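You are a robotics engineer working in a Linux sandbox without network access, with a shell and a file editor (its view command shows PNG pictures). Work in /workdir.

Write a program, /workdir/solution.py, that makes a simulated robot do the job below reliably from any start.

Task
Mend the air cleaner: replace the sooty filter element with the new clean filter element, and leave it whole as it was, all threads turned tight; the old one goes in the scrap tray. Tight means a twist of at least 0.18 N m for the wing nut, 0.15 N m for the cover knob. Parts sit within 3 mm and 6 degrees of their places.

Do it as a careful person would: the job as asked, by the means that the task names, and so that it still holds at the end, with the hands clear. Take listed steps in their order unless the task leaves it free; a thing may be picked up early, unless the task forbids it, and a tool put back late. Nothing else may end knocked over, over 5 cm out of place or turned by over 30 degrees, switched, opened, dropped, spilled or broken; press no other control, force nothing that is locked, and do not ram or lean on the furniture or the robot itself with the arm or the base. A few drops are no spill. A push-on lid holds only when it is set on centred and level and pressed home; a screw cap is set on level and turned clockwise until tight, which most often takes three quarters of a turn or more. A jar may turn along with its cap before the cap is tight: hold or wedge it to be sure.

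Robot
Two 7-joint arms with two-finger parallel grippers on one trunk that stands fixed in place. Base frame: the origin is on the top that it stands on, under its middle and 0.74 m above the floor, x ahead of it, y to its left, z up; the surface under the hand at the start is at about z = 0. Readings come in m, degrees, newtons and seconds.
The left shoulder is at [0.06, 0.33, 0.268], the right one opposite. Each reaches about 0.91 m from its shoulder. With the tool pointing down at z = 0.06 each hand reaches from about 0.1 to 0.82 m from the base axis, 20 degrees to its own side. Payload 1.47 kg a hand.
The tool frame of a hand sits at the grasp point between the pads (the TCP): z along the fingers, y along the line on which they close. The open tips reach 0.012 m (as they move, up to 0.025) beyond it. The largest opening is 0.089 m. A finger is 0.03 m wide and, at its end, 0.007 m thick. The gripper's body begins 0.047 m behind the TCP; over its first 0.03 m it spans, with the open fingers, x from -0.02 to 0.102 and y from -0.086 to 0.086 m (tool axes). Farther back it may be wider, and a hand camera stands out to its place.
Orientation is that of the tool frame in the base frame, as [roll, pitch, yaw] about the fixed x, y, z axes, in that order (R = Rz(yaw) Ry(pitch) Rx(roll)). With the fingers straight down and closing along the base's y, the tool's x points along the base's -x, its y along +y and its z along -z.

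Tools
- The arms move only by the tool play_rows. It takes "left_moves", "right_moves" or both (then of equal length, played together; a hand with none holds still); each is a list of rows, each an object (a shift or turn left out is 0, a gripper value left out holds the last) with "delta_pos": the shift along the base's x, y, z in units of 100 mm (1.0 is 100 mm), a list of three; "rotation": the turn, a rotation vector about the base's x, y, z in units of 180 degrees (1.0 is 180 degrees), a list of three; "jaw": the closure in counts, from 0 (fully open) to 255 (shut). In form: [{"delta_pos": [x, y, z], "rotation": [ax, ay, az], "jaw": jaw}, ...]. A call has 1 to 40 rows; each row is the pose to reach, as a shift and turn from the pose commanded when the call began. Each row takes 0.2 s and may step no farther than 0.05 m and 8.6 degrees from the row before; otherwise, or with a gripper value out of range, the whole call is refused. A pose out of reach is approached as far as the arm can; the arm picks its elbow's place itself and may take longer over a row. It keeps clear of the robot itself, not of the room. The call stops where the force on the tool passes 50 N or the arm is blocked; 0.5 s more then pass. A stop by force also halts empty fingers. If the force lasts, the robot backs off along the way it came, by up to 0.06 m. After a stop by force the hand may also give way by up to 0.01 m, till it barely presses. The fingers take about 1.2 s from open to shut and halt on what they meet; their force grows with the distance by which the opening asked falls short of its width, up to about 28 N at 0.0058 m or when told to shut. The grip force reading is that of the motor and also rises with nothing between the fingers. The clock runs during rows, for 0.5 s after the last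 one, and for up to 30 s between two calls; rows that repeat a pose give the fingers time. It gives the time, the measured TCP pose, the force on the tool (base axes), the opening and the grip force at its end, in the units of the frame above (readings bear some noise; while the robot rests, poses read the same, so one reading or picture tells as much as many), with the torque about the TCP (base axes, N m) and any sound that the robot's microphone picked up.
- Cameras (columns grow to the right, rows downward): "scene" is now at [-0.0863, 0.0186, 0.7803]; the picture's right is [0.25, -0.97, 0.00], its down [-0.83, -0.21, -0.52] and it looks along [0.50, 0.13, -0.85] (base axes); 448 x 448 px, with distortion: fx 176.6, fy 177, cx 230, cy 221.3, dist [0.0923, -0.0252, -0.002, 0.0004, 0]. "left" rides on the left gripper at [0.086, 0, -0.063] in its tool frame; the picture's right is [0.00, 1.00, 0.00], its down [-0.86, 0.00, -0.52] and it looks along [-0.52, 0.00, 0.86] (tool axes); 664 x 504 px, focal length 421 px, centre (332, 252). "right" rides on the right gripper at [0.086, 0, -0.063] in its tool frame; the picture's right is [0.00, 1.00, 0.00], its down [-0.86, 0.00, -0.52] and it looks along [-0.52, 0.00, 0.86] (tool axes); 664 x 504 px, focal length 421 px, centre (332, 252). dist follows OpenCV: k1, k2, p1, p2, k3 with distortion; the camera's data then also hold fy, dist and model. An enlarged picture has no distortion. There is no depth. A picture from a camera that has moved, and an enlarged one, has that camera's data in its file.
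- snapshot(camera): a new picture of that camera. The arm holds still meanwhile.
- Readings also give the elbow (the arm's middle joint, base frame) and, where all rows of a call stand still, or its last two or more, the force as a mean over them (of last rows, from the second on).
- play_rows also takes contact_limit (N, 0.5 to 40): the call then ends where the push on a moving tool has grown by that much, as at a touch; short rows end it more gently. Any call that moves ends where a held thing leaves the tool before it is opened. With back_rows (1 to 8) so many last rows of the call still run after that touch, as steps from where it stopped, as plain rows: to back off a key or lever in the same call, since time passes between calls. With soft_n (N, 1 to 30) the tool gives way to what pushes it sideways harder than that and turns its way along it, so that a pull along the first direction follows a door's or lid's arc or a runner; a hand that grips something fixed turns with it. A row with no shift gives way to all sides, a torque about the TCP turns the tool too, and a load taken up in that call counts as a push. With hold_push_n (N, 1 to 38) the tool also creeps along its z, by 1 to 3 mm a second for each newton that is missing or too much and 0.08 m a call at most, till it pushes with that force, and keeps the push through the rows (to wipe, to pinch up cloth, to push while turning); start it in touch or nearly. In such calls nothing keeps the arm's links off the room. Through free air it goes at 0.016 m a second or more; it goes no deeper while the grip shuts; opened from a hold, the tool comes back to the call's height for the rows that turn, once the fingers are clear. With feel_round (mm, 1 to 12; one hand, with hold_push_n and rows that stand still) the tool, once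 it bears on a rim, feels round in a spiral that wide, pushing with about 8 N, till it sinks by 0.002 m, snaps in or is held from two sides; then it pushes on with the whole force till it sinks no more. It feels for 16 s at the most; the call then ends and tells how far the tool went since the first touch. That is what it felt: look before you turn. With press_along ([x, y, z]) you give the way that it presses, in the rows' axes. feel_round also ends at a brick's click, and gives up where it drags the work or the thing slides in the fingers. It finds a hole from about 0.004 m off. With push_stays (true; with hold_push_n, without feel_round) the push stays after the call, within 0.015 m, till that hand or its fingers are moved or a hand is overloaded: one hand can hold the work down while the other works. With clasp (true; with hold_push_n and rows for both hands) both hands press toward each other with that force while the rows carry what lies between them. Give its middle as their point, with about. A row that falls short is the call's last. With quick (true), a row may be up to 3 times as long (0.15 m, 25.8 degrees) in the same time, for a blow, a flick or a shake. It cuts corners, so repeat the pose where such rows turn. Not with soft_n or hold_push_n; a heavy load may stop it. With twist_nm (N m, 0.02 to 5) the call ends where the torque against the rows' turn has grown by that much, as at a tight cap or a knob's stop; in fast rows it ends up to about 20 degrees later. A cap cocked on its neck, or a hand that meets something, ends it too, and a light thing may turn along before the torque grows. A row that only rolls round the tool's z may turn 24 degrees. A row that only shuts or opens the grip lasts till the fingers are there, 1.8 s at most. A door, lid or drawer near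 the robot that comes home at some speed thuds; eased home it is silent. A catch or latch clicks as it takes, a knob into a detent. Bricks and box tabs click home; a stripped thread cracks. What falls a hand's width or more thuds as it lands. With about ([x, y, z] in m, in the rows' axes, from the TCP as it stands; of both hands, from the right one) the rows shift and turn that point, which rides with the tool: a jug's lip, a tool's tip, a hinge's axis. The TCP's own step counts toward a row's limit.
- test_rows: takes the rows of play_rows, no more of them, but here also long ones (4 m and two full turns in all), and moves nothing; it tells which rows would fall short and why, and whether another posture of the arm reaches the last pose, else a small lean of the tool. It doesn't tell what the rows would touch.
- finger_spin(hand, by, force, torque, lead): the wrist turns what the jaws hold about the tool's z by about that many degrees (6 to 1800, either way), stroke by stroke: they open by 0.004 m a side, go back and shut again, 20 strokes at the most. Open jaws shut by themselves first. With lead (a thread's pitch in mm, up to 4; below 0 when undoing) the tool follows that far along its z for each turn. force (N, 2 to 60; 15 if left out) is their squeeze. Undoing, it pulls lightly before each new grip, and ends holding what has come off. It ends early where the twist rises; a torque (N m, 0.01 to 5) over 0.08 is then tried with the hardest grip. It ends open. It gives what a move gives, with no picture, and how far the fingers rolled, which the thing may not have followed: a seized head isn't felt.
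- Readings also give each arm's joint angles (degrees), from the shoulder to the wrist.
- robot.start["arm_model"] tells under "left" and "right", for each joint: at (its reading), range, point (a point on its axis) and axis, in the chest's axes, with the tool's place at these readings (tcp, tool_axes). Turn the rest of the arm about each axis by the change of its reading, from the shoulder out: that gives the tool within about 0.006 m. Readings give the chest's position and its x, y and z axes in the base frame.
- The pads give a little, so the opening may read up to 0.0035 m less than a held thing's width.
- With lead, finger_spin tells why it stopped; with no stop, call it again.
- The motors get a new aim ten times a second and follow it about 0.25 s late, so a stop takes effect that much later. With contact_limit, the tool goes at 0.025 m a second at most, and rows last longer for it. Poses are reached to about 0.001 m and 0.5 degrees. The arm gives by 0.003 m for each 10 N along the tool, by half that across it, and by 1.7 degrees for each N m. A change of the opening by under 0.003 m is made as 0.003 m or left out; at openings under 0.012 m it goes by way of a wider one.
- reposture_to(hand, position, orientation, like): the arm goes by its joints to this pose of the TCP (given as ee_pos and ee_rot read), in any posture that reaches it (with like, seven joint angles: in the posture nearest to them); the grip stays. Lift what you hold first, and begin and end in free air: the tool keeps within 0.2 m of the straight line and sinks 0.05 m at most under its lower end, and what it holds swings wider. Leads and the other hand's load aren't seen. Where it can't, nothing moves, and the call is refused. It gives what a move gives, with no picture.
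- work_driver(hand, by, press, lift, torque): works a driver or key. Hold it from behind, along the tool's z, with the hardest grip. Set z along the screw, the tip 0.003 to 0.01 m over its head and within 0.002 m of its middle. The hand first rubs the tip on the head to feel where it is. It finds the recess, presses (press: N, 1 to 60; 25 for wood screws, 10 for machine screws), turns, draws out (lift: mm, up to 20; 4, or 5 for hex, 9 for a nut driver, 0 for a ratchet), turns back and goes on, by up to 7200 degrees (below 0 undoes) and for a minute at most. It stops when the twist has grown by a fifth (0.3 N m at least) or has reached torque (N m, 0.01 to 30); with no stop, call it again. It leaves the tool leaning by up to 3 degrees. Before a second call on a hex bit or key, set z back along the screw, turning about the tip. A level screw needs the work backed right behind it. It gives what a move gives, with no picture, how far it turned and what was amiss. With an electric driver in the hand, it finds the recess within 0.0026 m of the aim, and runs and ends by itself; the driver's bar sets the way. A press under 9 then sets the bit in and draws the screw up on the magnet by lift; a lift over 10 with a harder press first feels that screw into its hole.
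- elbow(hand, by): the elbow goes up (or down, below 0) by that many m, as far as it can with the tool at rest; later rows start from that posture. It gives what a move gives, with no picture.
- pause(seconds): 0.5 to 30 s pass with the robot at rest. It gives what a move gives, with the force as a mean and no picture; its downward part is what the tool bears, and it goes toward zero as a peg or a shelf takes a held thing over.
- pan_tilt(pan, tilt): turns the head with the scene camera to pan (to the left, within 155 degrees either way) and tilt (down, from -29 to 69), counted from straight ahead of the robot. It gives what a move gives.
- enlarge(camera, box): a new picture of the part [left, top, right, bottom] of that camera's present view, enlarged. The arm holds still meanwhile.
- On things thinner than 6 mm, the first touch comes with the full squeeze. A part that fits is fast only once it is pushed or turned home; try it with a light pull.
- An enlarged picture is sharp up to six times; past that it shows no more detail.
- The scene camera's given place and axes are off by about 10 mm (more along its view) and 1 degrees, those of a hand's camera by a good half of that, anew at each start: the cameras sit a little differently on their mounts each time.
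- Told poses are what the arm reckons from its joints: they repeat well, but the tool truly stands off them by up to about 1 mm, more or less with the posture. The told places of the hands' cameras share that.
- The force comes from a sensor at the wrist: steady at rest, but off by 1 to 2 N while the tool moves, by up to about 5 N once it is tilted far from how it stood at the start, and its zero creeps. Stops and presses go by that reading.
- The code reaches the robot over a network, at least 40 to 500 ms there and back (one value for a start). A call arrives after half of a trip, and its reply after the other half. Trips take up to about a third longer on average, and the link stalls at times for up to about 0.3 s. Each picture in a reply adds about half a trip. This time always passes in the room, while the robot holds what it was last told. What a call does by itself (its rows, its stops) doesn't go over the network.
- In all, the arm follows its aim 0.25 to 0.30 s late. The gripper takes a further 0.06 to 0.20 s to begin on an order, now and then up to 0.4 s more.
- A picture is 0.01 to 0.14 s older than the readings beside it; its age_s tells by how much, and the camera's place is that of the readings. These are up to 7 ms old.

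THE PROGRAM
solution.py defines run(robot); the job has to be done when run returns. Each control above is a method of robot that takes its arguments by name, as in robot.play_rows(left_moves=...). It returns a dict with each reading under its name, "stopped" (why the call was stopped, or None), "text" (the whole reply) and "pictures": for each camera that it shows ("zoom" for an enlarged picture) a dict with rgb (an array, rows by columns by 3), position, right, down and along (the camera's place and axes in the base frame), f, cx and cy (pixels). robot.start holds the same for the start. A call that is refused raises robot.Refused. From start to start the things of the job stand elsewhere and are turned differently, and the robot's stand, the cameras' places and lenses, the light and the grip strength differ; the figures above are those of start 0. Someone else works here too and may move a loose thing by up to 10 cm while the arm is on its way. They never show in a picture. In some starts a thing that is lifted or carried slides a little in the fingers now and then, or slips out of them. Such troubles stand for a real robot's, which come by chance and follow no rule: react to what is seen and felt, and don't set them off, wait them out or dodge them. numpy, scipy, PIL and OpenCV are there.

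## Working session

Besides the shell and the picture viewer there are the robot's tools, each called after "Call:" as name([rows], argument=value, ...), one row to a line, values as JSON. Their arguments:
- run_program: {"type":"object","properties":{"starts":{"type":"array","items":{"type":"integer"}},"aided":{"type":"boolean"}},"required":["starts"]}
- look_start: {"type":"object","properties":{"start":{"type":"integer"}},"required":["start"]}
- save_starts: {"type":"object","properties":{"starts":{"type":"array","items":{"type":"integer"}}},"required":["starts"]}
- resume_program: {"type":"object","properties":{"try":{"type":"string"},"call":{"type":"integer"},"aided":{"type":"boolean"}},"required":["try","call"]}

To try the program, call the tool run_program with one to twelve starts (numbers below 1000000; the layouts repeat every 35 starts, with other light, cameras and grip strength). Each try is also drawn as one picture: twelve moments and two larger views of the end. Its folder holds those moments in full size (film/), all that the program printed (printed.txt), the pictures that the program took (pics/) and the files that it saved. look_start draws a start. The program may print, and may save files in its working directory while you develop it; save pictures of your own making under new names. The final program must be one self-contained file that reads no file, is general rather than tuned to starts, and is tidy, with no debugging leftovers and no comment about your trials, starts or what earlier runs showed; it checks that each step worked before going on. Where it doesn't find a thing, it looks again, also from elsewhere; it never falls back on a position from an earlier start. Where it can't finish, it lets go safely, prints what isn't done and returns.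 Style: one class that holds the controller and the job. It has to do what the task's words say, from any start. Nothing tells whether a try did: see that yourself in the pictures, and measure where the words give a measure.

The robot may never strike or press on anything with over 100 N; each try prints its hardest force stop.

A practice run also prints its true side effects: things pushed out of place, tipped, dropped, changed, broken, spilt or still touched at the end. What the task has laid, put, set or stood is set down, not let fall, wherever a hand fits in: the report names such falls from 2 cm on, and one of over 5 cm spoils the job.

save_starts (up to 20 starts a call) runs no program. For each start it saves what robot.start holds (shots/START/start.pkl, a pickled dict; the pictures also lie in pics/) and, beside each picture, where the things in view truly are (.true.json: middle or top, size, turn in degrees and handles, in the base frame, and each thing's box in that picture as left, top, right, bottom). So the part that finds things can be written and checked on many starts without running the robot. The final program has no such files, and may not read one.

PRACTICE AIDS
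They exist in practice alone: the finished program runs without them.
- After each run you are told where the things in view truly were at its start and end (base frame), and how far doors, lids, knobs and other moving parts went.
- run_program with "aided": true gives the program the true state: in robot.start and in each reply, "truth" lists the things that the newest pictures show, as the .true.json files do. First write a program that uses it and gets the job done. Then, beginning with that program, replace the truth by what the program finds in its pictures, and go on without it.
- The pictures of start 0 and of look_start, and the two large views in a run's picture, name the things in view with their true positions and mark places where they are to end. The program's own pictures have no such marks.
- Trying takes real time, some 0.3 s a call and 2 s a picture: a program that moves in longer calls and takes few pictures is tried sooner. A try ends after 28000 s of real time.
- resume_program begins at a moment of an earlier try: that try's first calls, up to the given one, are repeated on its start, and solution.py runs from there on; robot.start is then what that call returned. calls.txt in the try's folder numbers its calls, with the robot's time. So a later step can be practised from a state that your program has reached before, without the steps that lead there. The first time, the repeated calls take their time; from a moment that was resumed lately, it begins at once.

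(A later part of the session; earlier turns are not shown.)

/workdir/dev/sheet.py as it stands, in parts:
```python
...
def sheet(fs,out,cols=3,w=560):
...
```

```bash
cd /workdir; cat src/60_taking.py src/65_placing.py src/70_fitting.py src/80_job.py
```

```text
    # ------------------------------------------------------------------ taking parts

    def upright(self, pose, z=0.0):
        return self.frame(*pose[:2, 3], z, self.yaw_of(pose))

    def place_of(self, name):
        return self.things["cleaner"] @ self.stack[name] if name in self.stack else self.things[name]

    def station_at(self, tool):
        return self.numbers_of(tool @ self.frame(roll=180))[:5]

    def grip(self, name, yaw=0.0, lean=0.0):
        """The tool's pose in the frame of a part that it takes with this turn and lean."""
        part = PARTS[name]
        height = part["grip"] - PADS + 0.013 * abs(np.sin(np.radians(lean)))
        pads = self.frame(part.get("slack", 0) * lean / 45, 0, height, 0, lean, 180)
        return self.frame(yaw=yaw) @ pads @ self.frame(z=-PADS)

    def grasp_paths(self, name, pose, leans=UPRIGHT, on_cleaner=False):
        """For each way to take a part, the stations that the hand has to pass, and its grip."""
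        threaded = on_cleaner and "twist" in PARTS[name]
        yaws = np.arange(0, 360, 15) - self.yaw_of(pose) if threaded else PARTS[name]["yaws"]
        grips = [self.grip(name, yaw, lean) for yaw, lean in itertools.product(yaws, leans)]
        low = np.array([self.station_at(self.upright(pose, pose[2, 3]) @ grip) for grip in grips])
        high = low + UP * (CLEAR_Z - pose[2, 3] if on_cleaner else 0.08)
        stops = (high, low, low + HALF_TURN, high + HALF_TURN) if threaded else (high, low)
        return np.stack(stops, axis=1), grips

    def grip_price(self, name, grip):
        """An upright grip is best, and so is the one with which the part came off the cleaner."""
        _, _, _, yaw, lean = self.station_at(grip)
        change = abs(self.wrap(yaw - self.grasps.get(name, yaw)))
        return abs(lean) / 12 + (0 if change < 1 else 4 if change > 179 else 30)

    def effort(self, hand, paths, name, ignore):
        """How awkward the best of these paths is for an arm; infinite if it can follow none."""
        choices = self.best_postures(hand, paths, self.hand_balls(PARTS[name]["opening"]), ignore,
                                     other_posture=self.rests.get(self.other(hand)))
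        return choices[0][2] if choices else np.inf

    def effort_to_take(self, hand, name, leans=UPRIGHT):
        on_cleaner = name in self.stack
        paths, _ = self.grasp_paths(name, self.place_of(name), leans, on_cleaner)
        return self.effort(hand, paths, name, ("cleaner",) if on_cleaner else (name,))

    def sight_cleaner(self, view):
        """Measure the cleaner anew, since the arm's reckoning varies a little with its posture."""
        pose, merit = self.measure([view], [("cleaner", np.eye(4))], self.things["cleaner"],
                                   (0.003, 0.003, 0.002, 0.6, 0, 0), self.mounted() + view["held"])
        if merit > 0.5:
            self.things["cleaner"] = self.upright(pose)

    def sight_on_cleaner(self, view, name):
        """Measure the uppermost part on the cleaner; tell whether it shows about at its seat."""
        self.sight_cleaner(view)
        others = [(other, pose) for other, pose in self.mounted() if other != name]
        threaded = "twist" in PARTS[name]
        reach = ((0.0005, 0.0005, 0.005, PARTS[name]["period"] / 2, 0, 0) if threaded
                 else (0.004, 0.004, 0.005, 8, 3, 3))
        pose, merit = self.measure([view], [(name, np.eye(4))], self.place_of(name), reach, others,
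                                   ("cleaner",))
        if merit > SURE:
            self.stack[name] = np.linalg.inv(self.things["cleaner"]) @ pose
        return merit > SURE

    def sight_on_table(self, view, name, around=()):
        """Measure a thing that stands on the table; tell whether it shows about where expected."""
        turn = PARTS[name]["period"] / 2 if "twist" in PARTS[name] else 20
        around = view["held"] + [(other, self.things[other]) for other in around]
        pose, merit = self.measure([view], [(name, np.eye(4))], self.things[name],
                                   (0.016, 0.016, 0.0015, turn, 0, 0), around)
        if merit > SURE:
            self.things[name] = self.upright(pose, self.things[name][2, 3])
        return merit > SURE

    def line_up(self, hand, name, leans):
        """Bring the open hand over a part and look. Returns the path and the grip, or two None."""
        opening, on_cleaner = PARTS[name]["opening"], name in self.stack
        blind = []
        for _ in range(4):
            paths, grips = self.grasp_paths(name, self.place_of(name), leans, on_cleaner)
            prices = np.array([self.grip_price(name, grip) for grip in grips])
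            for yaw in blind:
                prices += 10 * (np.abs(self.wrap(paths[:, 0, 3] - yaw)) < 50)
            k = self.approach(hand, paths, opening, ("cleaner",) if on_cleaner else (name,), prices)
            if k is None:
                break
            self.set_jaws(hand, opening)
            view, here = self.look(hand), self.station(hand)
            if on_cleaner and not self.sight_on_cleaner(view, name):
                blind.append(here[3])
            elif not on_cleaner and not self.sight_on_table(view, name):
                self.find(hand, name)
            else:
                paths, grips = self.grasp_paths(name, self.place_of(name), leans, on_cleaner)
                turns = np.abs(self.wrap(paths[:, 0, 3:] - here[3:])).sum(axis=1)
                k = turns.argmin()
                if turns[k] < 10 and np.linalg.norm(paths[k, 0, :2] - here[:2]) < 0.012:
                    return paths[k], grips[k]
        return None, None

    def take(self, hand, name, leans):
        """Grasp a part and lift it, off its thread if it has one; tell whether the hand has it."""
        part, on_cleaner = PARTS[name], name in self.stack
        path, grip = self.line_up(hand, name, leans)
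        if path is None:
            return False
        self.move(hand, path[0])
        self.move_to_height(hand, max(path[1, 2] + 0.045, 0.215 * on_cleaner))
        taken = self.move(hand, path[1], step=0.005, contact_limit=6)
        if taken and on_cleaner and "twist" in part:
            taken, grip = self.unscrew(hand, name), self.grip(name)
        elif taken:
            self.set_jaws(hand, part.get("closed", 0.0))
            taken = self.feels(hand, name)
        if not taken:
            self.set_jaws(hand, part["opening"])
            self.move_to_height(hand, path[0, 2])
            return False
        if on_cleaner and "twist" not in part:
            self.grasps[name] = self.yaw_of(grip)
        self.loads[hand] = name, np.linalg.inv(grip)
        (self.stack if on_cleaner else self.things).pop(name)
        self.move_to_height(hand, path[0, 2], step=0.01)
        return self.holds(hand)

    def feels(self, hand, name):
        """Whether the jaws press on something as broad as this part; in doubt, they feel twice."""
        for _ in range(2):
            if (-0.008 < self.width(hand) - PARTS[name]["span"] < 0.005
                    and self.state[hand + "_grip_force"] > 0.6):
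                return True
            self.call("pause", seconds=0.5)
        return False

    def holds(self, hand):
        """Whether the jaws still hold their load; a lost one is taken to lie under the hand."""
        name, held = self.loads[hand]
        if self.feels(hand, name):
            return True
        self.loads[hand] = None
        self.things[name] = self.upright(self.tool(hand) @ held)
        return False

    def askew(self, hand):
        """Whether the load sits otherwise in the jaws than it does in a plain upright grip."""
        x, y, z, _, lean = self.station_for(hand, np.eye(4))
        return np.linalg.norm([x, y, z - PARTS[self.loads[hand][0]]["grip"]]) > 0.006 or abs(lean) > 8

    def sight_load(self, hand, view):
        """Measure how the load sits in the jaws, which may squeeze it flatter."""
        (name, held), flip = self.loads[hand], self.frame(roll=180)
        squeeze = np.diag([1, self.width(hand) / PARTS[name]["span"] if "closed" in PARTS[name] else 1, 1, 1])
        pose, merit = self.measure([view], [(name, squeeze @ flip @ held)], view["tool"] @ flip,
                                   (0.008, 0.0015, 0.008, PARTS[name].get("play", 3), 12, 0))
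        if merit > SURE:
            self.loads[hand] = name, np.linalg.inv(view["tool"]) @ pose @ flip @ held
            view["held"] = [(name, pose @ flip @ held)]

    def carry(self, hand, paths, ignore=(), prices=0.0):
        """Take the load to the start of one of the paths and see how it sits in the jaws there.
        Returns the path's number and the view, or two None."""
        k = self.approach(hand, paths, ignore=ignore, prices=prices)
        if k is None or not self.holds(hand):
            return None, None
        view = self.look(hand)
        self.sight_load(hand, view)
        return k, view

    # ------------------------------------------------------------------ setting parts down

    def station_for(self, hand, pose):
        """The station at which the load has this pose."""
        return self.station_at(pose @ np.linalg.inv(self.loads[hand][1]))

    def lower(self, hand, z, guarded):
        """Sink till the load touches, which is expected at height z. Returns how much higher it
        did; the last stretch is gone with a light touch."""
        sinking = self.station(hand)[2] < z + guarded or self.move_to_height(hand, z + guarded)
        if sinking and self.move_to_height(hand, z + 0.006, step=0.004, contact_limit=4):
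            self.move_to_height(hand, z - 0.005, step=0.002, contact_limit=3)
        return self.station(hand)[2] - z

    def let_go(self, hand, height):
        """Open the jaws and rise to a height, with the hand upright again if it leant but little."""
        self.set_jaws(hand, PARTS[self.loads[hand][0]]["opening"])
        self.loads[hand] = None
        x, y, z, yaw, lean = self.station(hand)
        self.move_to_height(hand, z + 0.025, step=0.015)
        self.move(hand, [x, y, height, yaw, lean * (abs(lean) > 10)])

    def set_down(self, hand, pose):
        """Stand the load on the table or in the tray, at a pose under the hand, and check it."""
        name, goal, hover = self.loads[hand][0], self.station_for(hand, pose), self.station(hand)[2]
        self.move(hand, [*goal[:2], hover, *goal[3:]])
        short = self.lower(hand, goal[2], 0.035)
        if not self.holds(hand):
            return False
        if short > 0.008:
            self.move_to_height(hand, hover)
            self.bare[np.linalg.norm(self.cells() - pose[:3, 3], axis=-1) < 0.04] = 0
            return False
        self.let_go(hand, goal[2] + 0.08)
        self.things[name] = pose
        return True

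    def drop_paths(self, grip, poses):
        """The paths on which a hand looks at these places, and then sets a part down there."""
        low = np.array([self.station_at(pose @ grip) for pose in poses])
        return np.stack([low + 0.21 * UP, low], axis=1)

    def set_aside(self, hand, heir=None):
        """Set the load down on bare table, where the heir, if there is one, can take it upright."""
        name, held = self.loads[hand]
        spots = self.spots({hand, heir or hand}, name)
        for first in range(0, len(spots), 6):
            offers = [(self.frame(*spot, yaw), price)
                      for spot, price in spots[first:first + 6] for yaw in range(0, 360, 45)]
            if heir:
                offers = self.within_reach(heir, name, offers)
            if not offers:
                continue
            poses, prices = zip(*offers)
            k, view = self.carry(hand, self.drop_paths(np.linalg.inv(held), poses), prices=prices)
            if not self.loads[hand]:
                return False
            if view:
                self.note_table(view)
                nearest = np.linalg.norm(self.cells() - poses[k][:3, 3], axis=-1).argmin()
                return (self.leeway(name).flat[nearest] > 0.004 and self.set_down(hand, poses[k])
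                        and self.sight_on_table(self.look(hand), name))
        raise RuntimeError(f"there is no room to set the {name} down")

    def within_reach(self, hand, name, offers):
        """Those of the offered poses at which a hand could take a part, priced by its effort."""
        paths = [self.grasp_paths(name, pose)[0] for pose, _ in offers]
        choices = self.best_postures(hand, np.concatenate(paths),
                                     self.hand_balls(PARTS[name]["opening"]),
                                     other_posture=self.rests.get(self.other(hand)))
        efforts = {k // len(paths[0]): cost for k, _, cost in reversed(choices)}
        return [(offers[k][0], offers[k][1] + cost) for k, cost in efforts.items()]

    def tray_poses(self):
        return [self.things["tray"] @ self.frame(x, y, 0.004, yaw + flip)
                for x, y, yaw in IN_TRAY for flip in (0, 180)]

    def scrap(self, hand):
        """Stand the load in the scrap tray, and check that it is in there."""
        (name, held), before = self.loads[hand], self.things["tray"]
        prices = np.repeat(np.abs(IN_TRAY) @ (60, 60, 0.05), 2)
        k, view = self.carry(hand, self.drop_paths(np.linalg.inv(held), self.tray_poses()),
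                             ("tray",), prices)
        if view is None:
            return False
        if not self.sight_on_table(view, "tray"):
            self.find(hand, "tray")
            return False
        if (abs(self.wrap(self.yaw_of(self.things["tray"]) - self.yaw_of(before))) > 25
                or not self.set_down(hand, self.tray_poses()[k])):
            return False
        view = self.look(hand)
        if not self.sight_on_table(view, "tray", [name]):
            self.find(hand, "tray")
        x, y, _ = self.apply(np.linalg.inv(self.things["tray"]), self.things[name][:3, 3])
        return abs(x) < 0.04 and abs(y) < 0.04 and self.sight_on_table(view, name, ["tray"])

    # ------------------------------------------------------------------ fitting parts

    def seat_of(self, name, yaw):
        """Where a part belongs on the cleaner; the sleeve has to follow the element."""
        below = self.stack.get("new element", np.eye(4)) if name == "sleeve" else np.eye(4)
        return self.things["cleaner"] @ self.upright(below, PARTS[name]["seat"]) @ self.frame(yaw=yaw)

    def seated(self, name):
        """Whether a part on the cleaner was last seen at its seat."""
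        x, y, z, yaw, pitch, roll = self.numbers_of(self.stack[name])
        turn = 0.0 if "twist" in PARTS[name] else self.wrap(yaw, 180)
        return (np.linalg.norm([x, y, z - PARTS[name]["seat"]]) < 0.0027
                and np.linalg.norm([turn, pitch, roll]) < 4.5)

    def fit(self, hand):
        """Put the load on the cleaner, screw it tight if it has a thread, and check how it sits."""
        name = self.loads[hand][0]
        part, threaded = PARTS[name], "twist" in PARTS[name]
        if self.askew(hand):
            self.set_aside(hand, hand)
            return False
        yaws = range(0, 360, 15) if threaded else (0, 180)
        low = np.array([self.station_for(hand, self.seat_of(name, yaw)) for yaw in yaws])
        high = low + UP * (CLEAR_Z - part["seat"])
        stops = (high, low, low - HALF_TURN, high - HALF_TURN) if threaded else (high, low)
        prices = (0, 8) if name in self.grasps else 0
        k, view = self.carry(hand, np.stack(stops, axis=1), ("cleaner",), prices)
        if view is None or self.askew(hand):
            return False
        self.sight_cleaner(view)
        seat = self.seat_of(name, yaws[k])
        if threaded:
            seat = seat @ self.frame(yaw=low[k, 3] - self.station_for(hand, seat)[3])
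        goal = self.station_for(hand, seat)
        self.move(hand, [*goal[:2], high[k, 2], *goal[3:]])
        short = self.lower(hand, goal[2] + 0.0045 * threaded, 0.183 - part["seat"])
        if not self.holds(hand):
            return False
        if short > 0.003 or threaded and not self.screw_on(hand, name, seat):
            self.move_to_height(hand, high[k, 2], step=0.01)
            return False
        self.let_go(hand, CLEAR_Z + 0.02)
        self.stack[name] = np.linalg.inv(self.things["cleaner"]) @ seat
        return self.sight_on_cleaner(self.look(hand), name) and self.seated(name)

    # ------------------------------------------------------------------ threads

    def roll(self, hand, turn, lead=0.0, **options):
        """Turn the hand about the upright through its grasp point, following a thread."""
        x, y, z, yaw, _ = self.station(hand)
        goal = [x, y, z + lead * turn / 360, yaw + turn, 0]
        return self.play(hand, self.line(np.array([x, y, z, yaw, 0]), goal, turn=23), **options)

    def regrip(self, hand, name, start, turn):
        """Let go of a threaded part, roll back by about this turn to start, and shut the jaws."""
        here = self.station(hand)
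        centred = np.array([*start[:3], here[3], 0])
        back = [*start[:3], here[3] + turn + self.wrap(start[3] - here[3] - turn), 0]
        self.play(hand, [PARTS[name]["opening"], *self.line(here, centred),
                         *self.line(centred, back, turn=23), 0.0])

    def on_thread(self, hand):
        """Whether what the jaws hold resists a light pull."""
        before, z = self.force(hand)[2], self.station(hand)[2]
        self.move_to_height(hand, z + 0.003)
        resists = self.force(hand)[2] < before - 2.5
        resists = resists or not self.move_to_height(hand, z + 0.008, step=0.002, contact_limit=4)
        if resists:
            self.move_to_height(hand, z)
        return resists

    def unscrew(self, hand, name):
        """Undo a thread by half turns, till a light pull lifts the part."""
        start = self.station(hand)
        ahead = (self.yaw_of(self.place_of(name)) - start[3]) % PARTS[name]["period"]
        self.roll(hand, ahead)
        self.set_jaws(hand, 0.0)
        for count in range(25):
            self.roll(hand, 180 if count else 180 - ahead, LEAD)
            if not self.feels(hand, name):
                return False
            if not self.on_thread(hand):
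                return True
            start[2] += LEAD / 2 * (count < 13)
            self.regrip(hand, name, start, -180)
        return False

    def twist(self, hand):
        return self.state[hand + "_ft_torque"][2]

    def start_thread(self, hand, seat):
        """Turn the load half round about its own axis; tell whether its thread has taken."""
        circle = np.array([self.station_for(hand, seat @ self.frame(yaw=-yaw))
                           for yaw in np.arange(0, 181, 7.5)])
        circle[:, 2] = self.station(hand)[2] - 0.0007
        for _ in range(2):
            self.play(hand, circle)
            if self.on_thread(hand):
                return True
            self.play(hand, circle[::-1] + 0.002 * UP)
        return False

    def screw_on(self, hand, name, seat):
        """Run the load down its thread by half turns and tighten it by small ones. The twist is
        read right after each of those, since the pads creep."""
        start = np.array([*seat[:2, 3], seat[2, 3] + PARTS[name]["grip"] + 0.001, self.station(hand)[3], 0])
        if not self.start_thread(hand, seat):
            return False
        idle = []
        for _ in range(24):
            self.regrip(hand, name, start, 180)
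            idle.append(self.twist(hand))
            if self.roll(hand, -180, LEAD, twist_nm=0.12):
                continue
            firm = 0
            while (left := 90 + self.wrap(self.station(hand)[3] - start[3] + 90)) > 2:
                if not self.roll(hand, -min(left, 4)):
                    return False
                firm = firm + 1 if self.twist(hand) - np.median(idle) > PARTS[name]["twist"] else 0
                if firm == 2:
                    return True
        return False

    # ------------------------------------------------------------------ the job

    def effort_to_scrap(self, hand):
        paths = self.drop_paths(self.grip("old element"), self.tray_poses())
        return self.effort(hand, paths, "old element", ("tray",))

    def choose_hand(self):
        """The arm that has the easier work at the cleaner and can do the most without help."""
        costs = {}
        for hand in SIDE:
            costs[hand] = sum(min(self.effort_to_take(hand, name), 200) for name in ("nut", "sleeve"))
            costs[hand] += min(self.effort_to_take(hand, "new element"), DETOUR)
            costs[hand] += min(self.effort_to_scrap(hand), DETOUR)
            costs[hand] += 2 * max(0, 10 - len(self.spots([hand], "cover")))
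        return min(costs, key=costs.get)

    def choose_taker(self, name, hand, setbacks):
        """Which hand is to take a part that this one needs, and how it may lean."""
        efforts = {}
        for way in itertools.product((hand, self.other(hand)),
                                     [UPRIGHT] if name in self.stack else [UPRIGHT, LEANS]):
            taker, leans = way
            extra = DETOUR + (taker not in self.mounts) + 2 * (leans == LEANS) if efforts else 0
            extra += 0.7 * DETOUR * setbacks[way]
            if extra < min(efforts.values(), default=np.inf):
                efforts[way] = self.effort_to_take(taker, name, leans) + extra
        return min(efforts, key=efforts.get)

    def transfer(self, name, hand, deliver):
        """Have a hand take a part and deliver it. The other hand passes on what is out of its
        reach, and takes over if it keeps failing."""
        setbacks, failures = Counter(), 0
        for _ in range(16):
            taker = next((holder for holder in SIDE if self.loads[holder]), None)
            if taker is None:
                taker, leans = self.choose_taker(name, hand, setbacks)
                self.take_turn(taker)
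                if not self.take(taker, name, leans):
                    setbacks[taker, leans] += 1
                    continue
            if taker != hand:
                self.set_aside(taker, hand)
            elif deliver(hand):
                return
            elif self.loads[hand]:
                failures += 1
                if failures % 4 == 0:
                    hand = self.other(hand)
                elif failures % 4 == 2:
                    self.set_aside(hand, hand)
        raise RuntimeError(f"the {name} could not be moved to its place")

    def mend(self):
        self.survey()
        for hand in SIDE:
            self.rest(hand)
        hand = self.choose_hand()
        for name in reversed(AS_FOUND[1:]):
            self.transfer(name, hand, self.set_aside)
        efforts = {arm: self.effort_to_scrap(arm) + DETOUR * (arm != hand) for arm in SIDE}
        self.transfer("old element", min(efforts, key=efforts.get), self.scrap)
        for name in AS_LEFT:
            self.transfer(name, hand, self.fit)
        self.rest(hand)
```

```bash
cd /workdir; cat dev/build.sh dev/d_log.py dev/d_full.py dev/mock.py dev/plan.py dev/t17.py dev/lay.py dev/show.py; nproc
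```

```text
#!/bin/bash
cat /workdir/src/[0-8]*.py "$@" > /workdir/solution.py

import sys,pickle,time
np.set_printoptions(precision=4,suppress=True,linewidth=200)
TRUE={'cleaner':'filter cover','leaflet':'air cleaner leaflet','tray':'scrap tray','new element':'clean filter element','old element':'sooty filter element','sleeve':'foam sleeve','plate':'filter plate','nut':'wing nut','cover':'filter cover','knob':'cover knob'}
class Dev(AirCleanerJob):
    ncall=0; truth={}; fresh={}; nview=0
    def say(self,*a): print('[%d %.0f]'%(self.ncall,self.state['time']),*a)
    def call(self,control,**a):
        t=time.time()
        try: rep=super().call(control,**a)
        except self.robot.Refused as e:
            self.say('   REFUSED',control,e); raise
        self.ncall+=1
        if rep.get('truth'):
            self.fresh={t['name']:t for t in rep['truth'] if 'centre' in t}; self.truth.update(self.fresh)
        if control=='snapshot':
            p=dict(rep['pictures'][a['camera']]); p['rgb']=cv2.imencode('.jpg',p['rgb'],[cv2.IMWRITE_JPEG_QUALITY,98,cv2.IMWRITE_JPEG_SAMPLING_FACTOR,cv2.IMWRITE_JPEG_SAMPLING_FACTOR_444])[1].tobytes()
            self.nview+=1
            with open('log.pkl','ab') as f: pickle.dump(dict(n=self.ncall,hand=a['camera'],pic=p,state={k:v for k,v in self.state.items() if k not in('pictures','arm_model')},truth=rep.get('truth'),mem=self.memory()),f)
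            self.say('   look',self.nview-1,a['camera'],self.station(a['camera']))
        elif control=='test_rows': self.say('   test',rep['text'][:200])
        elif control!='pause':
            h=a.get('hand') or ('left' if 'left_moves' in a else 'right')
            extra=[l for l in rep['text'].split('\n') if not l.startswith(('left_','right_','time','chest','head')) and 'joints allow' not in l and l.strip()]
            self.say('  ',control[:4],h[0],len(a.get(h+'_moves',())),{k:v for k,v in a.items() if k not in('hand','left_moves','right_moves','position','orientation','like')} or '',np.array([*self.state[h+'_ee_pos'],self.state[h+'_ee_rot'][2]]),'w',self.width(h),self.state[h+'_grip_force'],'F',self.force(h),'Tz',self.state[h+'_ft_torque'][2],'q',np.round(self.state[h+'_joint angles']).astype(int),(' | '.join(extra))[:260])
        return rep
    def memory(self): return {k:getattr(self,k) for k in('lenses','mounts','wood','bare','things','stack','loads','grasps','rests','aim','hand') if hasattr(self,k)}
    def off(self,name,pose):
        t=self.fresh.get(TRUE[name]) or self.truth.get(TRUE[name])
        if not t: return ''
        c=self.apply(pose,(0,0,t['size'][2]/2))
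        return 'err %s %s%s'%(np.round([*(c[:2]-t['centre'][:2])*1000,(pose[2,3]-t['foot_top_z'][0])*1000*(name!='cleaner'),self.wrap(self.yaw_of(pose)-t['yaw'],PARTS[name]['period'])],1),'tilt %s'%t['tilt'] if t['tilt'] else '','' if TRUE[name] in self.fresh else '(old)')
    def search(self,name,views,*a,**k):
        t=time.time(); pose,sc=super().search(name,views,*a,**k); self.say('search',name,len(views),self.numbers_of(pose)[:4],'%.2f'%sc,self.off(name,pose),'%.1fs'%(time.time()-t)); return pose,sc
    def measure(self,views,group,pose,reach,*a,**k):
        t=time.time(); p,m=super().measure(views,group,pose,reach,*a,**k); d=self.numbers_of(np.linalg.inv(pose)@p)
        self.say('measure',group[0][0],'shift',np.round([*d[:3]*1000,*d[3:]],1),'merit %.2f'%m,self.off(group[0][0],p@group[0][1]),'%.1fs'%(time.time()-t)); return p,m
    def approach(self,hand,options,*a,**k):
        t=time.time(); r=super().approach(hand,options,*a,**k); self.say('approach',hand,len(options),'->',r,'%.1fs'%(time.time()-t)); return r
def run(robot):
    sys.stdout=open('out.txt','w',buffering=1)
    j=Dev(robot)
    try: j.mend(); print('DONE')
    except RuntimeError as e: print('GAVE UP',e)
    except Exception:
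        import traceback; traceback.print_exc(file=sys.stdout)
import sys,numpy as np,pickle
sys.path.insert(0,'/workdir/dev')
from kin0 import *
class Mock:
    class Refused(Exception): pass
    def __init__(s,i):
        s.start=pickle.load(open(f'/workdir/shots/{i}/start.pkl','rb')); st=s.start
        s.A={h:Arm(st['arm_model'][h],np.array(st['chest position'])) for h in('left','right')}
        s.q={h:np.radians(st[h+'_joint angles']) for h in s.A}; s.w={h:0.0888 for h in s.A}; s.t=0; s.rng=np.random.default_rng(i); s.nrep=0
    def reply(s):
        r={'time':s.t,'stopped':None,'text':''}
        for h in s.A:
            p,R,_,_=s.A[h].fk(s.q[h]); r[h+'_ee_pos']=list(p); r[h+'_ee_rot']=list(Rot.from_matrix(R).as_euler('xyz',degrees=True))
            r[h+'_joint angles']=np.degrees(s.q[h]).round(1).tolist(); r[h+'_width']=s.w[h]; r[h+'_wrist_force']=[0,0,0]
        return r
    def play_rows(s,left_moves=None,right_moves=None,**k):
        h='left' if left_moves else 'right'; p0,R0,_,_=s.A[h].fk(s.q[h]); lp=np.zeros(3); lr=np.zeros(3)
        for r in left_moves or right_moves:
            d=np.array(r['delta_pos'])/10; rv=np.array(r['rotation'])*np.pi
            assert np.linalg.norm(d-lp)<0.0501 and np.degrees((Rot.from_rotvec(rv)*Rot.from_rotvec(lr).inv()).magnitude())<24.1,(d-lp,rv,lr); lp=d; lr=rv
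            s.q[h]=s.A[h].follow(s.q[h],p0+d,Rot.from_rotvec(rv).as_matrix()@R0,n=2); s.t+=0.2
            if 'jaw' in r: s.w[h]=0.0888*(1-r['jaw']/255)
        s.t+=0.8; return s.reply()
    def reposture_to(s,hand,position,orientation,like):
        s.t+=2.5; s.nrep+=1
        s.q[hand]=s.A[hand].follow(np.radians(like)+s.rng.normal(0,0.06,7),np.array(position),Rot.from_euler('xyz',orientation,degrees=True).as_matrix(),n=4); return s.reply()
    def snapshot(s,camera): return {'pictures':{camera:{'rgb':np.zeros((2,2,3),'u1')}}}
import sys,pickle,time,os,glob; sys.path[:0]=['/workdir','/workdir/dev']
import solution as S,mock,numpy as np,cv2
from logs import load
from logs2 import load2
np.set_printoptions(precision=3,suppress=True,linewidth=200)
T=pickle.load(open('/workdir/dev/truth.pkl','rb'))
class M(mock.Mock):
    def pause(s,seconds): s.t+=0.8; return s.reply()
    def test_rows(s,**k): return {'text':''}
    def reply(s):
        r=super().reply()
        for h in s.A: r[h+'_grip_force']=28
        return r
class J(S.AirCleanerJob):
    verbose=False; mingap=1; notes=[]
    def survey(self):
        s=self.s; f=f'/workdir/dev/cache/{s}.pkl'
        if not os.path.exists(f):
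            runs=sorted(glob.glob(f'/workdir/runs/02[2-9]_start{s}/log.pkl'))
            L=load2(runs[0].split('/')[3]) if runs else load(T[s]['run']); keep=dict(self.state)
            V=[self.view_of(h,self.robot.start['pictures'][h]) for h in S.SIDE]
            for e in L: self.state.update(e['state']); V.append(self.view_of(e['hand'],e['pic']))
            self.take_stock(V,("cleaner", "leaflet", "tray", "new element")); self.state=keep
            pickle.dump((self.things,self.bare_table(V)),open(f,'wb'))
        self.things,self.bare=pickle.load(open(f,'rb'))
        for n in ('cleaner','new element'):
            t=T[s].get({'cleaner':'filter cover','new element':'clean filter element'}[n]); self.things[n]=self.frame(*t['centre'][:2],0,t['yaw'])
        for hand in sorted(S.SIDE, key=lambda hand: -S.SIDE[hand] * self.station(hand)[1]): self.rest(hand)
    def look(self,hand): self.aim[hand]=self.tool(hand); return {'tool':self.tool(hand),'held':[]}
    def measure(self,views,group,pose,*a,**k): return pose,0.9
    def note_table(self,v): pass
    def calibrate(self,hand):
        V=[]
        for height, aside in ((0.32, 0.07), (0.32, -0.07), (0.24, 0.0)): V+=self.look_from_above(hand, self.things["cleaner"], height, V, aside)
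        self.notes.append('cal %s %s'%(hand[0],[(round(self.yaw_of(v['tool'])),float(round(v['tool'][2,3],2))) for v in V])); self.mounts[hand]=np.eye(4)
    def set_jaws(self,hand,w):
        r=super().set_jaws(hand,w)
        if w<self.span+1e-4: self.robot.w[hand]=self.span; self.state[hand+'_width']=r=self.span
        return r
    def take(self,hand,name,leans):
        self.span=S.PARTS[name]['span']; r=super().take(hand,name,leans); self.notes.append(('' if r else '!!')+hand[0]+':'+name[:3]+('/%.0f'%self.station(hand)[4] if len(leans)>1 else '')); return r
    def unscrew(self,hand,name):
        st=self.station(hand)
        for i in range(2): self.roll(hand,180); self.regrip(hand,name,st,-180)
        self.roll(hand,180); self.set_jaws(hand,0); return True
    def screw_on(self,hand,name,seat):
        st=self.station(hand)
        for i in range(2): self.roll(hand,-180); self.regrip(hand,name,st,180)
        self.roll(hand,-90); self.set_jaws(hand,0); return True
    def lower(self,hand,z,g): self.move_to_height(hand,z); return 0
    def approach(self,hand,options,width=None,ignore=(),prices=0.0):
        k=super().approach(hand,options,width,ignore,prices)
        if k is None: self.notes.append('NONE')
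        else:
            tb=self.hand_balls(self.width(hand) if width is None else width,self.loads[hand]); o=np.array(options[k],float); o[:,3]+=self.station(hand)[3]-o[0,3]
            _,g,_=self.rehearse(hand,self.posture(hand)[None],o[None],tb,ignore)
            if g[0]<0.012: self.notes.append('(gap %.0f)'%(g[0]*1000))
        return k
    def set_down(self,hand,pose):
        self.placed.append((self.loads[hand][0],pose)); return super().set_down(hand,pose)
def draw(j,s):
    im=cv2.cvtColor((j.bare*200).astype('u1'),cv2.COLOR_GRAY2BGR); im=cv2.resize(im,None,fx=4,fy=4,interpolation=cv2.INTER_NEAREST)
    def px(p): return ((p[...,:2]-S.WORK_AREA[:2])*400+2).astype(np.int32)
    for n,p in j.first+j.placed:
        l,b,_=S.PARTS[n]['size']; c=j.apply(p,np.array([[1,1,0],[1,-1,0],[-1,-1,0],[-1,1,0]])*[l/2,b/2,0]); cv2.polylines(im,[px(c)],True,(0,0,255) if (n,p) in [] or any(p is q for _,q in j.placed) else (255,128,0),1); cv2.putText(im,n[:2],tuple(px(p[:3,3]).tolist()),0,0.35,(0,160,0),1)
    for y in (0.33,-0.33): cv2.circle(im,tuple(px(np.array([0.06,y])).tolist()),20,(255,0,255),1)
    im=np.ascontiguousarray(np.rot90(im[::-1],1)); cv2.putText(im,str(s),(5,25),0,0.8,(0,255,255),2); return im
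if __name__=='__main__':
    os.makedirs('/workdir/dev/cache',exist_ok=True)
    for s in (map(int,sys.argv[1:]) if sys.argv[1:] else range(35)):
        r=M(s); j=J(r); j.s=s; j.notes=[]; j.placed=[]; t=time.time(); j.span=0
        sv=j.survey
        def survey(): sv(); j.first=list(j.things.items())
        j.survey=survey
        try: j.mend()
        except RuntimeError as e: j.notes.append('GAVE UP '+str(e))
        print(s,'cpu %.0f t %.0f rep %d'%(time.time()-t,r.t,r.nrep),*j.notes,flush=True); cv2.imwrite(f'/workdir/dev/cache/{s}.png',draw(j,s))
from plan import *
def why(j,hand,path,tb,ignore,n=200):
    """best gap for one option and what limits it"""
    path=np.array(path,float); P,_=j.postures_at(hand,path[:1],n)
    if not len(P): return None
    _,g,c=j.rehearse(hand,P,np.repeat(path[None],len(P),0),tb,ignore); k=g.argmax(); q=P[k][None]; worst=(9,)
    for a,b in zip(path,path[1:]):
        for s in np.linspace(a,b,8):
            for _ in range(3): q,e=j.step_towards(hand,q,s[None])
            c,rad,link=j.balls(hand,q,tb); c=c[0]; NA=len(j.arms[hand]['link'])
            lo,hi=j.arms[hand]['range'].T; gl=np.minimum(q[0]-lo,hi-q[0])*[0.1,0.1,0.1,0.2,0.1,0.1,0.1]-0.002
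            cand=[(gl.min(),'joint%d'%(gl.argmin()+1))]
            for i,bx in enumerate(j.room(ignore)):
                d=j.box_distance(c,bx)-rad; d[link<2]=9; cand.append((d.min(),'box%d@%s ball%d'%(i,bx[0][:3,3].round(2),d.argmin()-NA)))
            G=np.linalg.norm(c[:,None]-c[None],axis=2)-rad[:,None]-rad; G[link<5]=9; G[:,link>3]=9; a_,b_=np.unravel_index(G.argmin(),G.shape); cand.append((G.min(),'own %d-%d'%(a_-NA,b_)))
            c2,r2,l2=j.balls_now(j.other(hand)); G=np.linalg.norm(c[:,None]-c2[None],axis=2)-rad[:,None]-r2; G[link<2]=9; a_,b_=np.unravel_index(G.argmin(),G.shape); cand.append((G.min(),'other %d-%d'%(a_-NA,b_)))
            m=min(cand)
            if m[0]<worst[0]: worst=(m[0],m[1],s[2].round(2),np.degrees(q[0]).round().astype(int))
    return 'gap %.0f'%(g[k]*1000),'%.0f'%(worst[0]*1000),*worst[1:]
def job(s):
    r=M(s); j=J(r); j.s=s; j.notes=[]; j.placed=[]; j.span=0; j.survey(); return j
if __name__=='__main__':
    j=job(11); print({k:j.numbers_of(v)[:4] for k,v in j.things.items()})
    for h in S.SIDE:
        print(h,j.effort_to_scrap(h),np.degrees(j.posture(h)).round())
        tb=j.hand_balls(0.04,('old element',np.linalg.inv(j.grip('old element'))))
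        for p in j.drop_paths(j.grip('old element'),j.tray_poses()): print('  ',p[1],*(why(j,h,p,tb,('tray',)) or ()))
    j=job(14); print({k:j.numbers_of(v)[:4] for k,v in j.things.items()})
    for h in S.SIDE:
        paths,grips=j.grasp_paths('cover',j.place_of('cover'),(0,),True)
        for p,g in zip(paths,grips):
            print(h,p[0],*(why(j,h,p,j.hand_balls(0.075),('cleaner',)) or ()),'|',*(why(j,h,p,j.hand_balls(0.053,('cover',np.linalg.inv(g))),('cleaner',)) or ())[:3])
import pickle,numpy as np
T=pickle.load(open('/workdir/dev/truth.pkl','rb')); T0=pickle.load(open('/workdir/dev/truth0.pkl','rb'))
for s in range(35):
    t=dict(T0[s]); t.update(T[s]); o=[]
    for n in ('filter cover','air cleaner leaflet','scrap tray','clean filter element'):
        o.append('%s (%.2f,%.2f,%4d)'%(n.split()[-1][:4],*t[n]['centre'][:2],t[n]['yaw']) if n in t else n.split()[-1][:4]+' ?'+' '*15)
    st=pickle.load(open(f'/workdir/shots/{s}/start.pkl','rb'))
    print(s,*o,'L',np.round(st['left_ee_pos'],2),'R',np.round(st['right_ee_pos'],2),T[s]['run'])
#!/usr/bin/env python3
"""show.py RUN FROM TO [q] [pattern]"""
import sys,re,glob
run=glob.glob('/workdir/runs/%s*/out.txt'%sys.argv[1]) if '_' not in sys.argv[1] else ['/workdir/runs/%s/out.txt'%sys.argv[1].replace('_','_start')]
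a,b=int(sys.argv[2]),int(sys.argv[3]); opts=sys.argv[4:]; pat=[o for o in opts if o!='q']
for l in open(run[0]):
    m=re.match(r'\[(\d+) ',l)
    if m and not a<=int(m[1])<=b: continue
    if 'q' not in opts: l=re.sub(r' q \[[^]]*\]','',l)
    if pat and m and not re.search(pat[0],l): continue
    l=re.sub(r' +',' ',l).replace('[ ','[').replace(' ]',']').replace("contact_limit","cl").replace("(right hand)","").replace("(left hand)","").replace('approached as far as the arm can','').replace('the force on the tool changed by as much as was asked','TOUCH').replace('the torque grew by the amount asked','TWIST')
    l=re.sub(r'; the commanded pose is now the measured one[^|]*','',l)
    print(l.rstrip()[:250])
2
```

```bash
cd /workdir; python3 dev/lay.py; ls runs | tr '\n' ' '; ls shots/14/pics shots/34/pics; ls pics | head -30
```

```text
0 cove (0.15,-0.03, -90) leaf (0.43,-0.03, -94) tray (0.17,0.20, -99) elem (0.01,0.19, 116) L [0.37 0.46 0.47] R [0.39 0.04 0.36] 017_start0
1 cove (0.15,0.17, -90) leaf (0.37,0.15, -71) tray (0.29,0.54,-105) elem (-0.01,0.48, 141) L [0.35 0.45 0.44] R [ 0.33 -0.33  0.36] 017_start1
2 cove (0.15,-0.03, -90) leaf (0.41,-0.01, -79) tray (0.22,0.36, -94) elem (0.02,0.18,-140) L [0.37 0.5  0.38] R [0.32 0.05 0.38] 018_start2
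3 cove (0.15,-0.03, -90) leaf (0.42,-0.11, -76) tray (0.27,0.28, -85) elem (0.09,0.15, -56) L [0.34 0.36 0.43] R [0.32 0.05 0.37] 018_start3
4 cove (0.10,-0.12,  90) leaf ?                tray (0.08,-0.51,  77) elem (0.20,-0.30,-138) L [ 0.38 -0.07  0.38] R [ 0.34 -0.42  0.39] 017_start4
5 cove (0.12,0.12,-135) leaf (0.27,-0.07,-128) tray (0.46,0.30,-107) elem (0.01,0.21, -63) L [0.39 0.52 0.4 ] R [0.32 0.03 0.4 ] 017_start5
6 cove (0.10,0.18,  90) leaf ?                tray (0.21,-0.21,  70) elem (0.23,0.02, 167) L [0.3  0.25 0.47] R [ 0.46 -0.07  0.44] 018_start6
7 cove (0.40,-0.12,  90) leaf (0.24,-0.05,  87) tray (0.45,-0.43, 114) elem (0.51,-0.21,-105) L [ 0.39 -0.    0.44] R [ 0.3  -0.35  0.4 ] 017_start7
8 cove (0.10,0.18,  90) leaf ?                tray (0.19,-0.09,-127) elem (0.24,0.20,  78) L [0.39 0.41 0.41] R [0.32 0.04 0.41] 018_start8
9 cove (0.05,0.13,  90) leaf ?                tray (0.18,-0.02, -40) elem (0.14,-0.16, 173) L [0.37 0.27 0.46] R [ 0.39 -0.05  0.44] 017_start9
10 cove (0.15,-0.13, -90) leaf (0.39,-0.22, -74) tray (0.16,0.13, -85) elem (0.02,0.16,  83) L [0.36 0.16 0.39] R [ 0.37 -0.13  0.43] 018_start10
11 cove (0.15,0.07, -90) leaf (0.40,-0.04, -99) tray (0.21,0.35, -87) elem (0.05,0.20,  31) L [0.36 0.48 0.43] R [0.38 0.07 0.39] 018_start11
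12 cove (0.10,-0.12,  90) leaf ?                tray (0.06,-0.52, 111) elem (0.20,-0.32,  79) L [ 0.31 -0.06  0.43] R [ 0.4  -0.5   0.38] 018_start12
13 cove (0.05,0.13,  90) leaf ?                tray (0.00,-0.15,  98) elem (0.18,0.03,-131) L [0.39 0.44 0.4 ] R [0.39 0.   0.41] 017_start13
14 cove (0.09,0.09,-135) leaf (0.24,-0.11,-122) tray (0.42,0.30,-159) elem (0.23,0.23, 134) L [0.3  0.42 0.45] R [0.39 0.   0.42] 018_start14
15 cove (0.05,-0.17,  90) leaf ?                tray (0.03,-0.57, 102) elem (0.18,-0.47,  60) L [ 0.32 -0.03  0.44] R [ 0.4  -0.46  0.44] 017_start15
16 cove (0.15,-0.03, -90) leaf (0.40,-0.08, -74) tray (0.23,0.37,-109) elem (0.02,0.21, 133) L [0.32 0.42 0.38] R [0.39 0.01 0.39] 018_start16
17 cove (0.10,0.18,  90) leaf ?                tray (0.18,-0.12, -99) elem (0.20,0.05,-112) L [0.38 0.51 0.46] R [0.39 0.06 0.34] 018_start17
18 cove (0.05,-0.17,  90) leaf ?                tray (0.03,-0.57,  71) elem (0.20,-0.31, -22) L [ 0.39 -0.03  0.37] R [ 0.37 -0.47  0.4 ] 018_start18
19 cove (0.40,-0.12,  90) leaf (0.20,0.00,  83) tray (0.36,-0.38,  56) elem (0.53,-0.40,  47) L [ 0.39 -0.02  0.36] R [ 0.38 -0.52  0.37] 018_start19
20 cove (0.10,0.18,  90) leaf ?                tray (0.17,-0.07, 167) elem (0.25,0.11, -64) L [0.42 0.49 0.36] R [0.31 0.06 0.41] 019_start20
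21 cove (0.05,-0.17,  90) leaf ?                tray (0.21,-0.40,  73) elem (0.20,-0.14, 105) L [ 0.32 -0.02  0.47] R [ 0.33 -0.37  0.41] 019_start21
22 cove (0.40,0.18,  90) leaf (0.24,0.15,  90) tray (0.30,-0.22,  88) elem (0.48,0.02,  57) L [0.35 0.17 0.42] R [ 0.37 -0.13  0.46] 019_start22
23 cove (0.10,-0.17,  90) leaf ?                tray (0.20,-0.57,  96) elem (0.20,-0.30,-126) L [ 0.32 -0.02  0.44] R [ 0.37 -0.39  0.42] 019_start23
24 cove (0.15,-0.03, -90) leaf (0.44,0.07, -87) tray (0.23,0.25,-113) elem (0.06,0.18, 130) L [0.32 0.47 0.42] R [0.32 0.01 0.45] 019_start24
25 cove (0.05,-0.17,  90) leaf ?                tray (0.07,-0.52,  92) elem (0.20,-0.28,  75) L [ 0.32 -0.04  0.42] R [ 0.38 -0.53  0.42] 019_start25
26 cove (0.35,0.13,  90) leaf (0.19,0.01,  88) tray (0.44,-0.17, -73) elem (0.38,0.01,   2) L [0.36 0.16 0.38] R [ 0.36 -0.16  0.38] 019_start26
27 cove (0.40,0.08,  90) leaf (0.23,0.10,  88) tray (0.25,-0.31, 108) elem (0.57,-0.02,-118) L [0.38 0.08 0.46] R [ 0.36 -0.16  0.45] 019_start27
28 cove (0.15,-0.03, -90) leaf (0.45,0.01, -98) tray (0.20,0.30, -71) elem (0.06,0.18, -68) L [0.36 0.43 0.37] R [0.39 0.02 0.42] 019_start28
29 cove (0.10,0.18,  90) leaf ?                tray (0.13,-0.05,  92) elem (0.26,-0.12, 179) L [0.35 0.3  0.4 ] R [ 0.39 -0.01  0.43] 019_start29
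30 cove (0.05,0.13,  90) leaf ?                tray (0.05,-0.16,  96) elem (0.22,-0.12,  75) L [0.37 0.12 0.44] R [ 0.34 -0.2   0.44] 019_start30
31 cove (0.15,0.07, -90) leaf (0.41,0.01, -89) tray (0.22,0.33, -85) elem (0.00,0.20, 119) L [0.35 0.37 0.41] R [0.39 0.02 0.38] 019_start31
32 cove (0.05,-0.17,  90) leaf ?                tray (0.10,-0.57, 101) elem (0.19,-0.29,  26) L [ 0.32 -0.01  0.46] R [ 0.37 -0.39  0.4 ] 020_start32
33 cove (0.40,0.08,  90) leaf (0.21,-0.05,  97) tray (0.45,-0.32, 117) elem (0.51,-0.07,  20) L [0.37 0.12 0.37] R [ 0.33 -0.22  0.44] 020_start33
34 cove (0.15,-0.13, -90) leaf (0.46,-0.19, -91) tray (0.18,0.09, 118) elem (0.01,0.09,   1) L [0.38 0.09 0.4 ] R [ 0.32 -0.23  0.46] 020_start34
002_start1 004_start0 005_start7 006_start7 007_start7 008_start7 009_start7 010_start0 010_start1 010_start2 010_start3 010_start4 010_start5 011_start7 012_start7 013_start7 014_start7 015_start29 016_start29 017_start0 017_start1 017_start13 017_start15 017_start4 017_start5 017_start7 017_start9 018_start10 018_start11 018_start12 018_start14 018_start16 018_start17 018_start18 018_start19 018_start2 018_start3 018_start6 018_start8 019_start20 019_start21 019_start22 019_start23 019_start24 019_start25 019_start26 019_start27 019_start28 019_start29 019_start30 019_start31 020_start32 020_start33 020_start34 021_start29 022_start0 022_start14 022_start15 022_start22 022_start26 022_start27 022_start33 022_start4 022_start5 022_start7 022_start8 022_start9 023_start22 023_start27 023_start33 023_start7 024_start33 025_start35 025_start57 026_start35 shots/14/pics:
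000_left.json
000_left.png
000_left.true.json
000_right.json
000_right.png
000_right.true.json
000_scene.json
000_scene.png
000_scene.true.json

shots/34/pics:
000_left.json
000_left.png
000_left.true.json
000_right.json
000_right.png
000_right.true.json
000_scene.json
000_scene.png
000_scene.true.json
leaf.png
m0.png
m1.png
m2.png
s.png
s2.png
```

```bash
cd /workdir; ls runs/020_start34 runs/020_start34/pics runs/018_start14 runs/022_start14 runs/022_start14/pics; cat dev/logs2.py dev/logs.py dev/sheet.py
```

```text
runs/018_start14:
calls.txt
film
film.png
log.pkl
out.txt
pics
printed.txt
solution.py

runs/020_start34:
calls.txt
film
film.png
log.pkl
out.txt
pics
printed.txt
solution.py

runs/020_start34/pics:
000_left.json
000_left.png
000_right.json
000_right.png
000_scene.json
000_scene.png
002_right.json
002_right.png
005_left.json
005_left.png
007_right.json
007_right.png
010_right.json
010_right.png
014_left.json
014_left.png
017_left.json
017_left.png

runs/022_start14:
calls.txt
film
film.png
log.pkl
out.txt
pics
printed.txt
solution.py

runs/022_start14/pics:
000_left.json
000_left.png
000_right.json
000_right.png
000_scene.json
000_scene.png
004_left.json
004_left.png
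008_right.json
008_right.png
011_left.json
011_left.png
015_right.json
015_right.png
019_left.json
019_left.png
022_left.json
022_left.png
027_right.json
027_right.png
031_right.json
031_right.png
import pickle,numpy as np,cv2,glob
def load2(run):
    L=[]; f=open(glob.glob(f'/workdir/runs/{run}/log.pkl')[0],'rb')
    while True:
        try: e=pickle.load(f)
        except EOFError: return L
        e['pic']['rgb']=cv2.imdecode(np.frombuffer(e['pic']['rgb'],'u1'),1); L.append(e)
import pickle,numpy as np,cv2,sys
sys.path.insert(0,'/workdir/dev')
def old():
    D={}
    for r in ('006','008','009','011','012','013','014'):
        for n,p,st,tr in pickle.load(open(f'/workdir/runs/{r}_start7/log.pkl','rb')): D[n]=(p,st,tr)
    return D
def load(run):
    L=pickle.load(open(f'/workdir/runs/{run}/log.pkl','rb'))
    for e in L: e['pic']['rgb']=cv2.imdecode(np.frombuffer(e['pic']['rgb'],'u1'),1)
    return L
def truths(L):
    T={}
    for e in L:
        for t in e['truth'] or []:
            if 'centre' in t: T[t['name']]=t
            elif 'top' in t: T.setdefault(t['name'],dict(t,centre=t['top']))
    return T
import sys,glob,cv2,numpy as np,os
def sheet(fs,out,cols=3,w=560):
    ims=[]
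    for f in fs:
        im=cv2.imread(f) if isinstance(f,str) else f
        h=int(w*504/664)
        sc=min(w/im.shape[1],h/im.shape[0]); im=cv2.resize(im,None,fx=sc,fy=sc,interpolation=cv2.INTER_AREA)
        c=np.zeros((h,w,3),np.uint8); c[:im.shape[0],:im.shape[1]]=im[:h,:w]
        if isinstance(f,str): cv2.putText(c,os.path.basename(f)[:-4],(4,16),0,0.55,(0,255,255),1)
        ims.append(c)
    while len(ims)%cols: ims.append(np.zeros_like(ims[0]))
    cv2.imwrite(out,np.vstack([np.hstack(ims[i:i+cols]) for i in range(0,len(ims),cols)]))
if __name__=='__main__':
    run=sys.argv[1]; lo=int(sys.argv[2]) if len(sys.argv)>2 else 1; hi=int(sys.argv[3]) if len(sys.argv)>3 else 99999
    cols=int(sys.argv[4]) if len(sys.argv)>4 else 3; w=int(sys.argv[5]) if len(sys.argv)>5 else 560
    d=glob.glob(f'/workdir/runs/{run}*')[0]
    fs=sorted([f for f in glob.glob(d+'/pics/*.png') if lo<=int(os.path.basename(f).split('_')[0])<=hi],key=lambda f:int(os.path.basename(f).split('_')[0]))
    sheet(fs,'/workdir/pics/s.png',cols,w); print(len(fs))
```

```bash
cd /workdir; python3 - <<'E'
import sys; sys.path.insert(0,'dev')
from sheet import sheet
sheet(['runs/020_start34/pics/007_right.png','runs/020_start34/pics/014_left.png','runs/020_start34/pics/017_left.png','runs/022_start14/pics/019_left.png','runs/022_start14/pics/022_left.png','runs/022_start14/pics/031_right.png'],'pics/s.png',3,600)
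E
```

```text
(no output)
```

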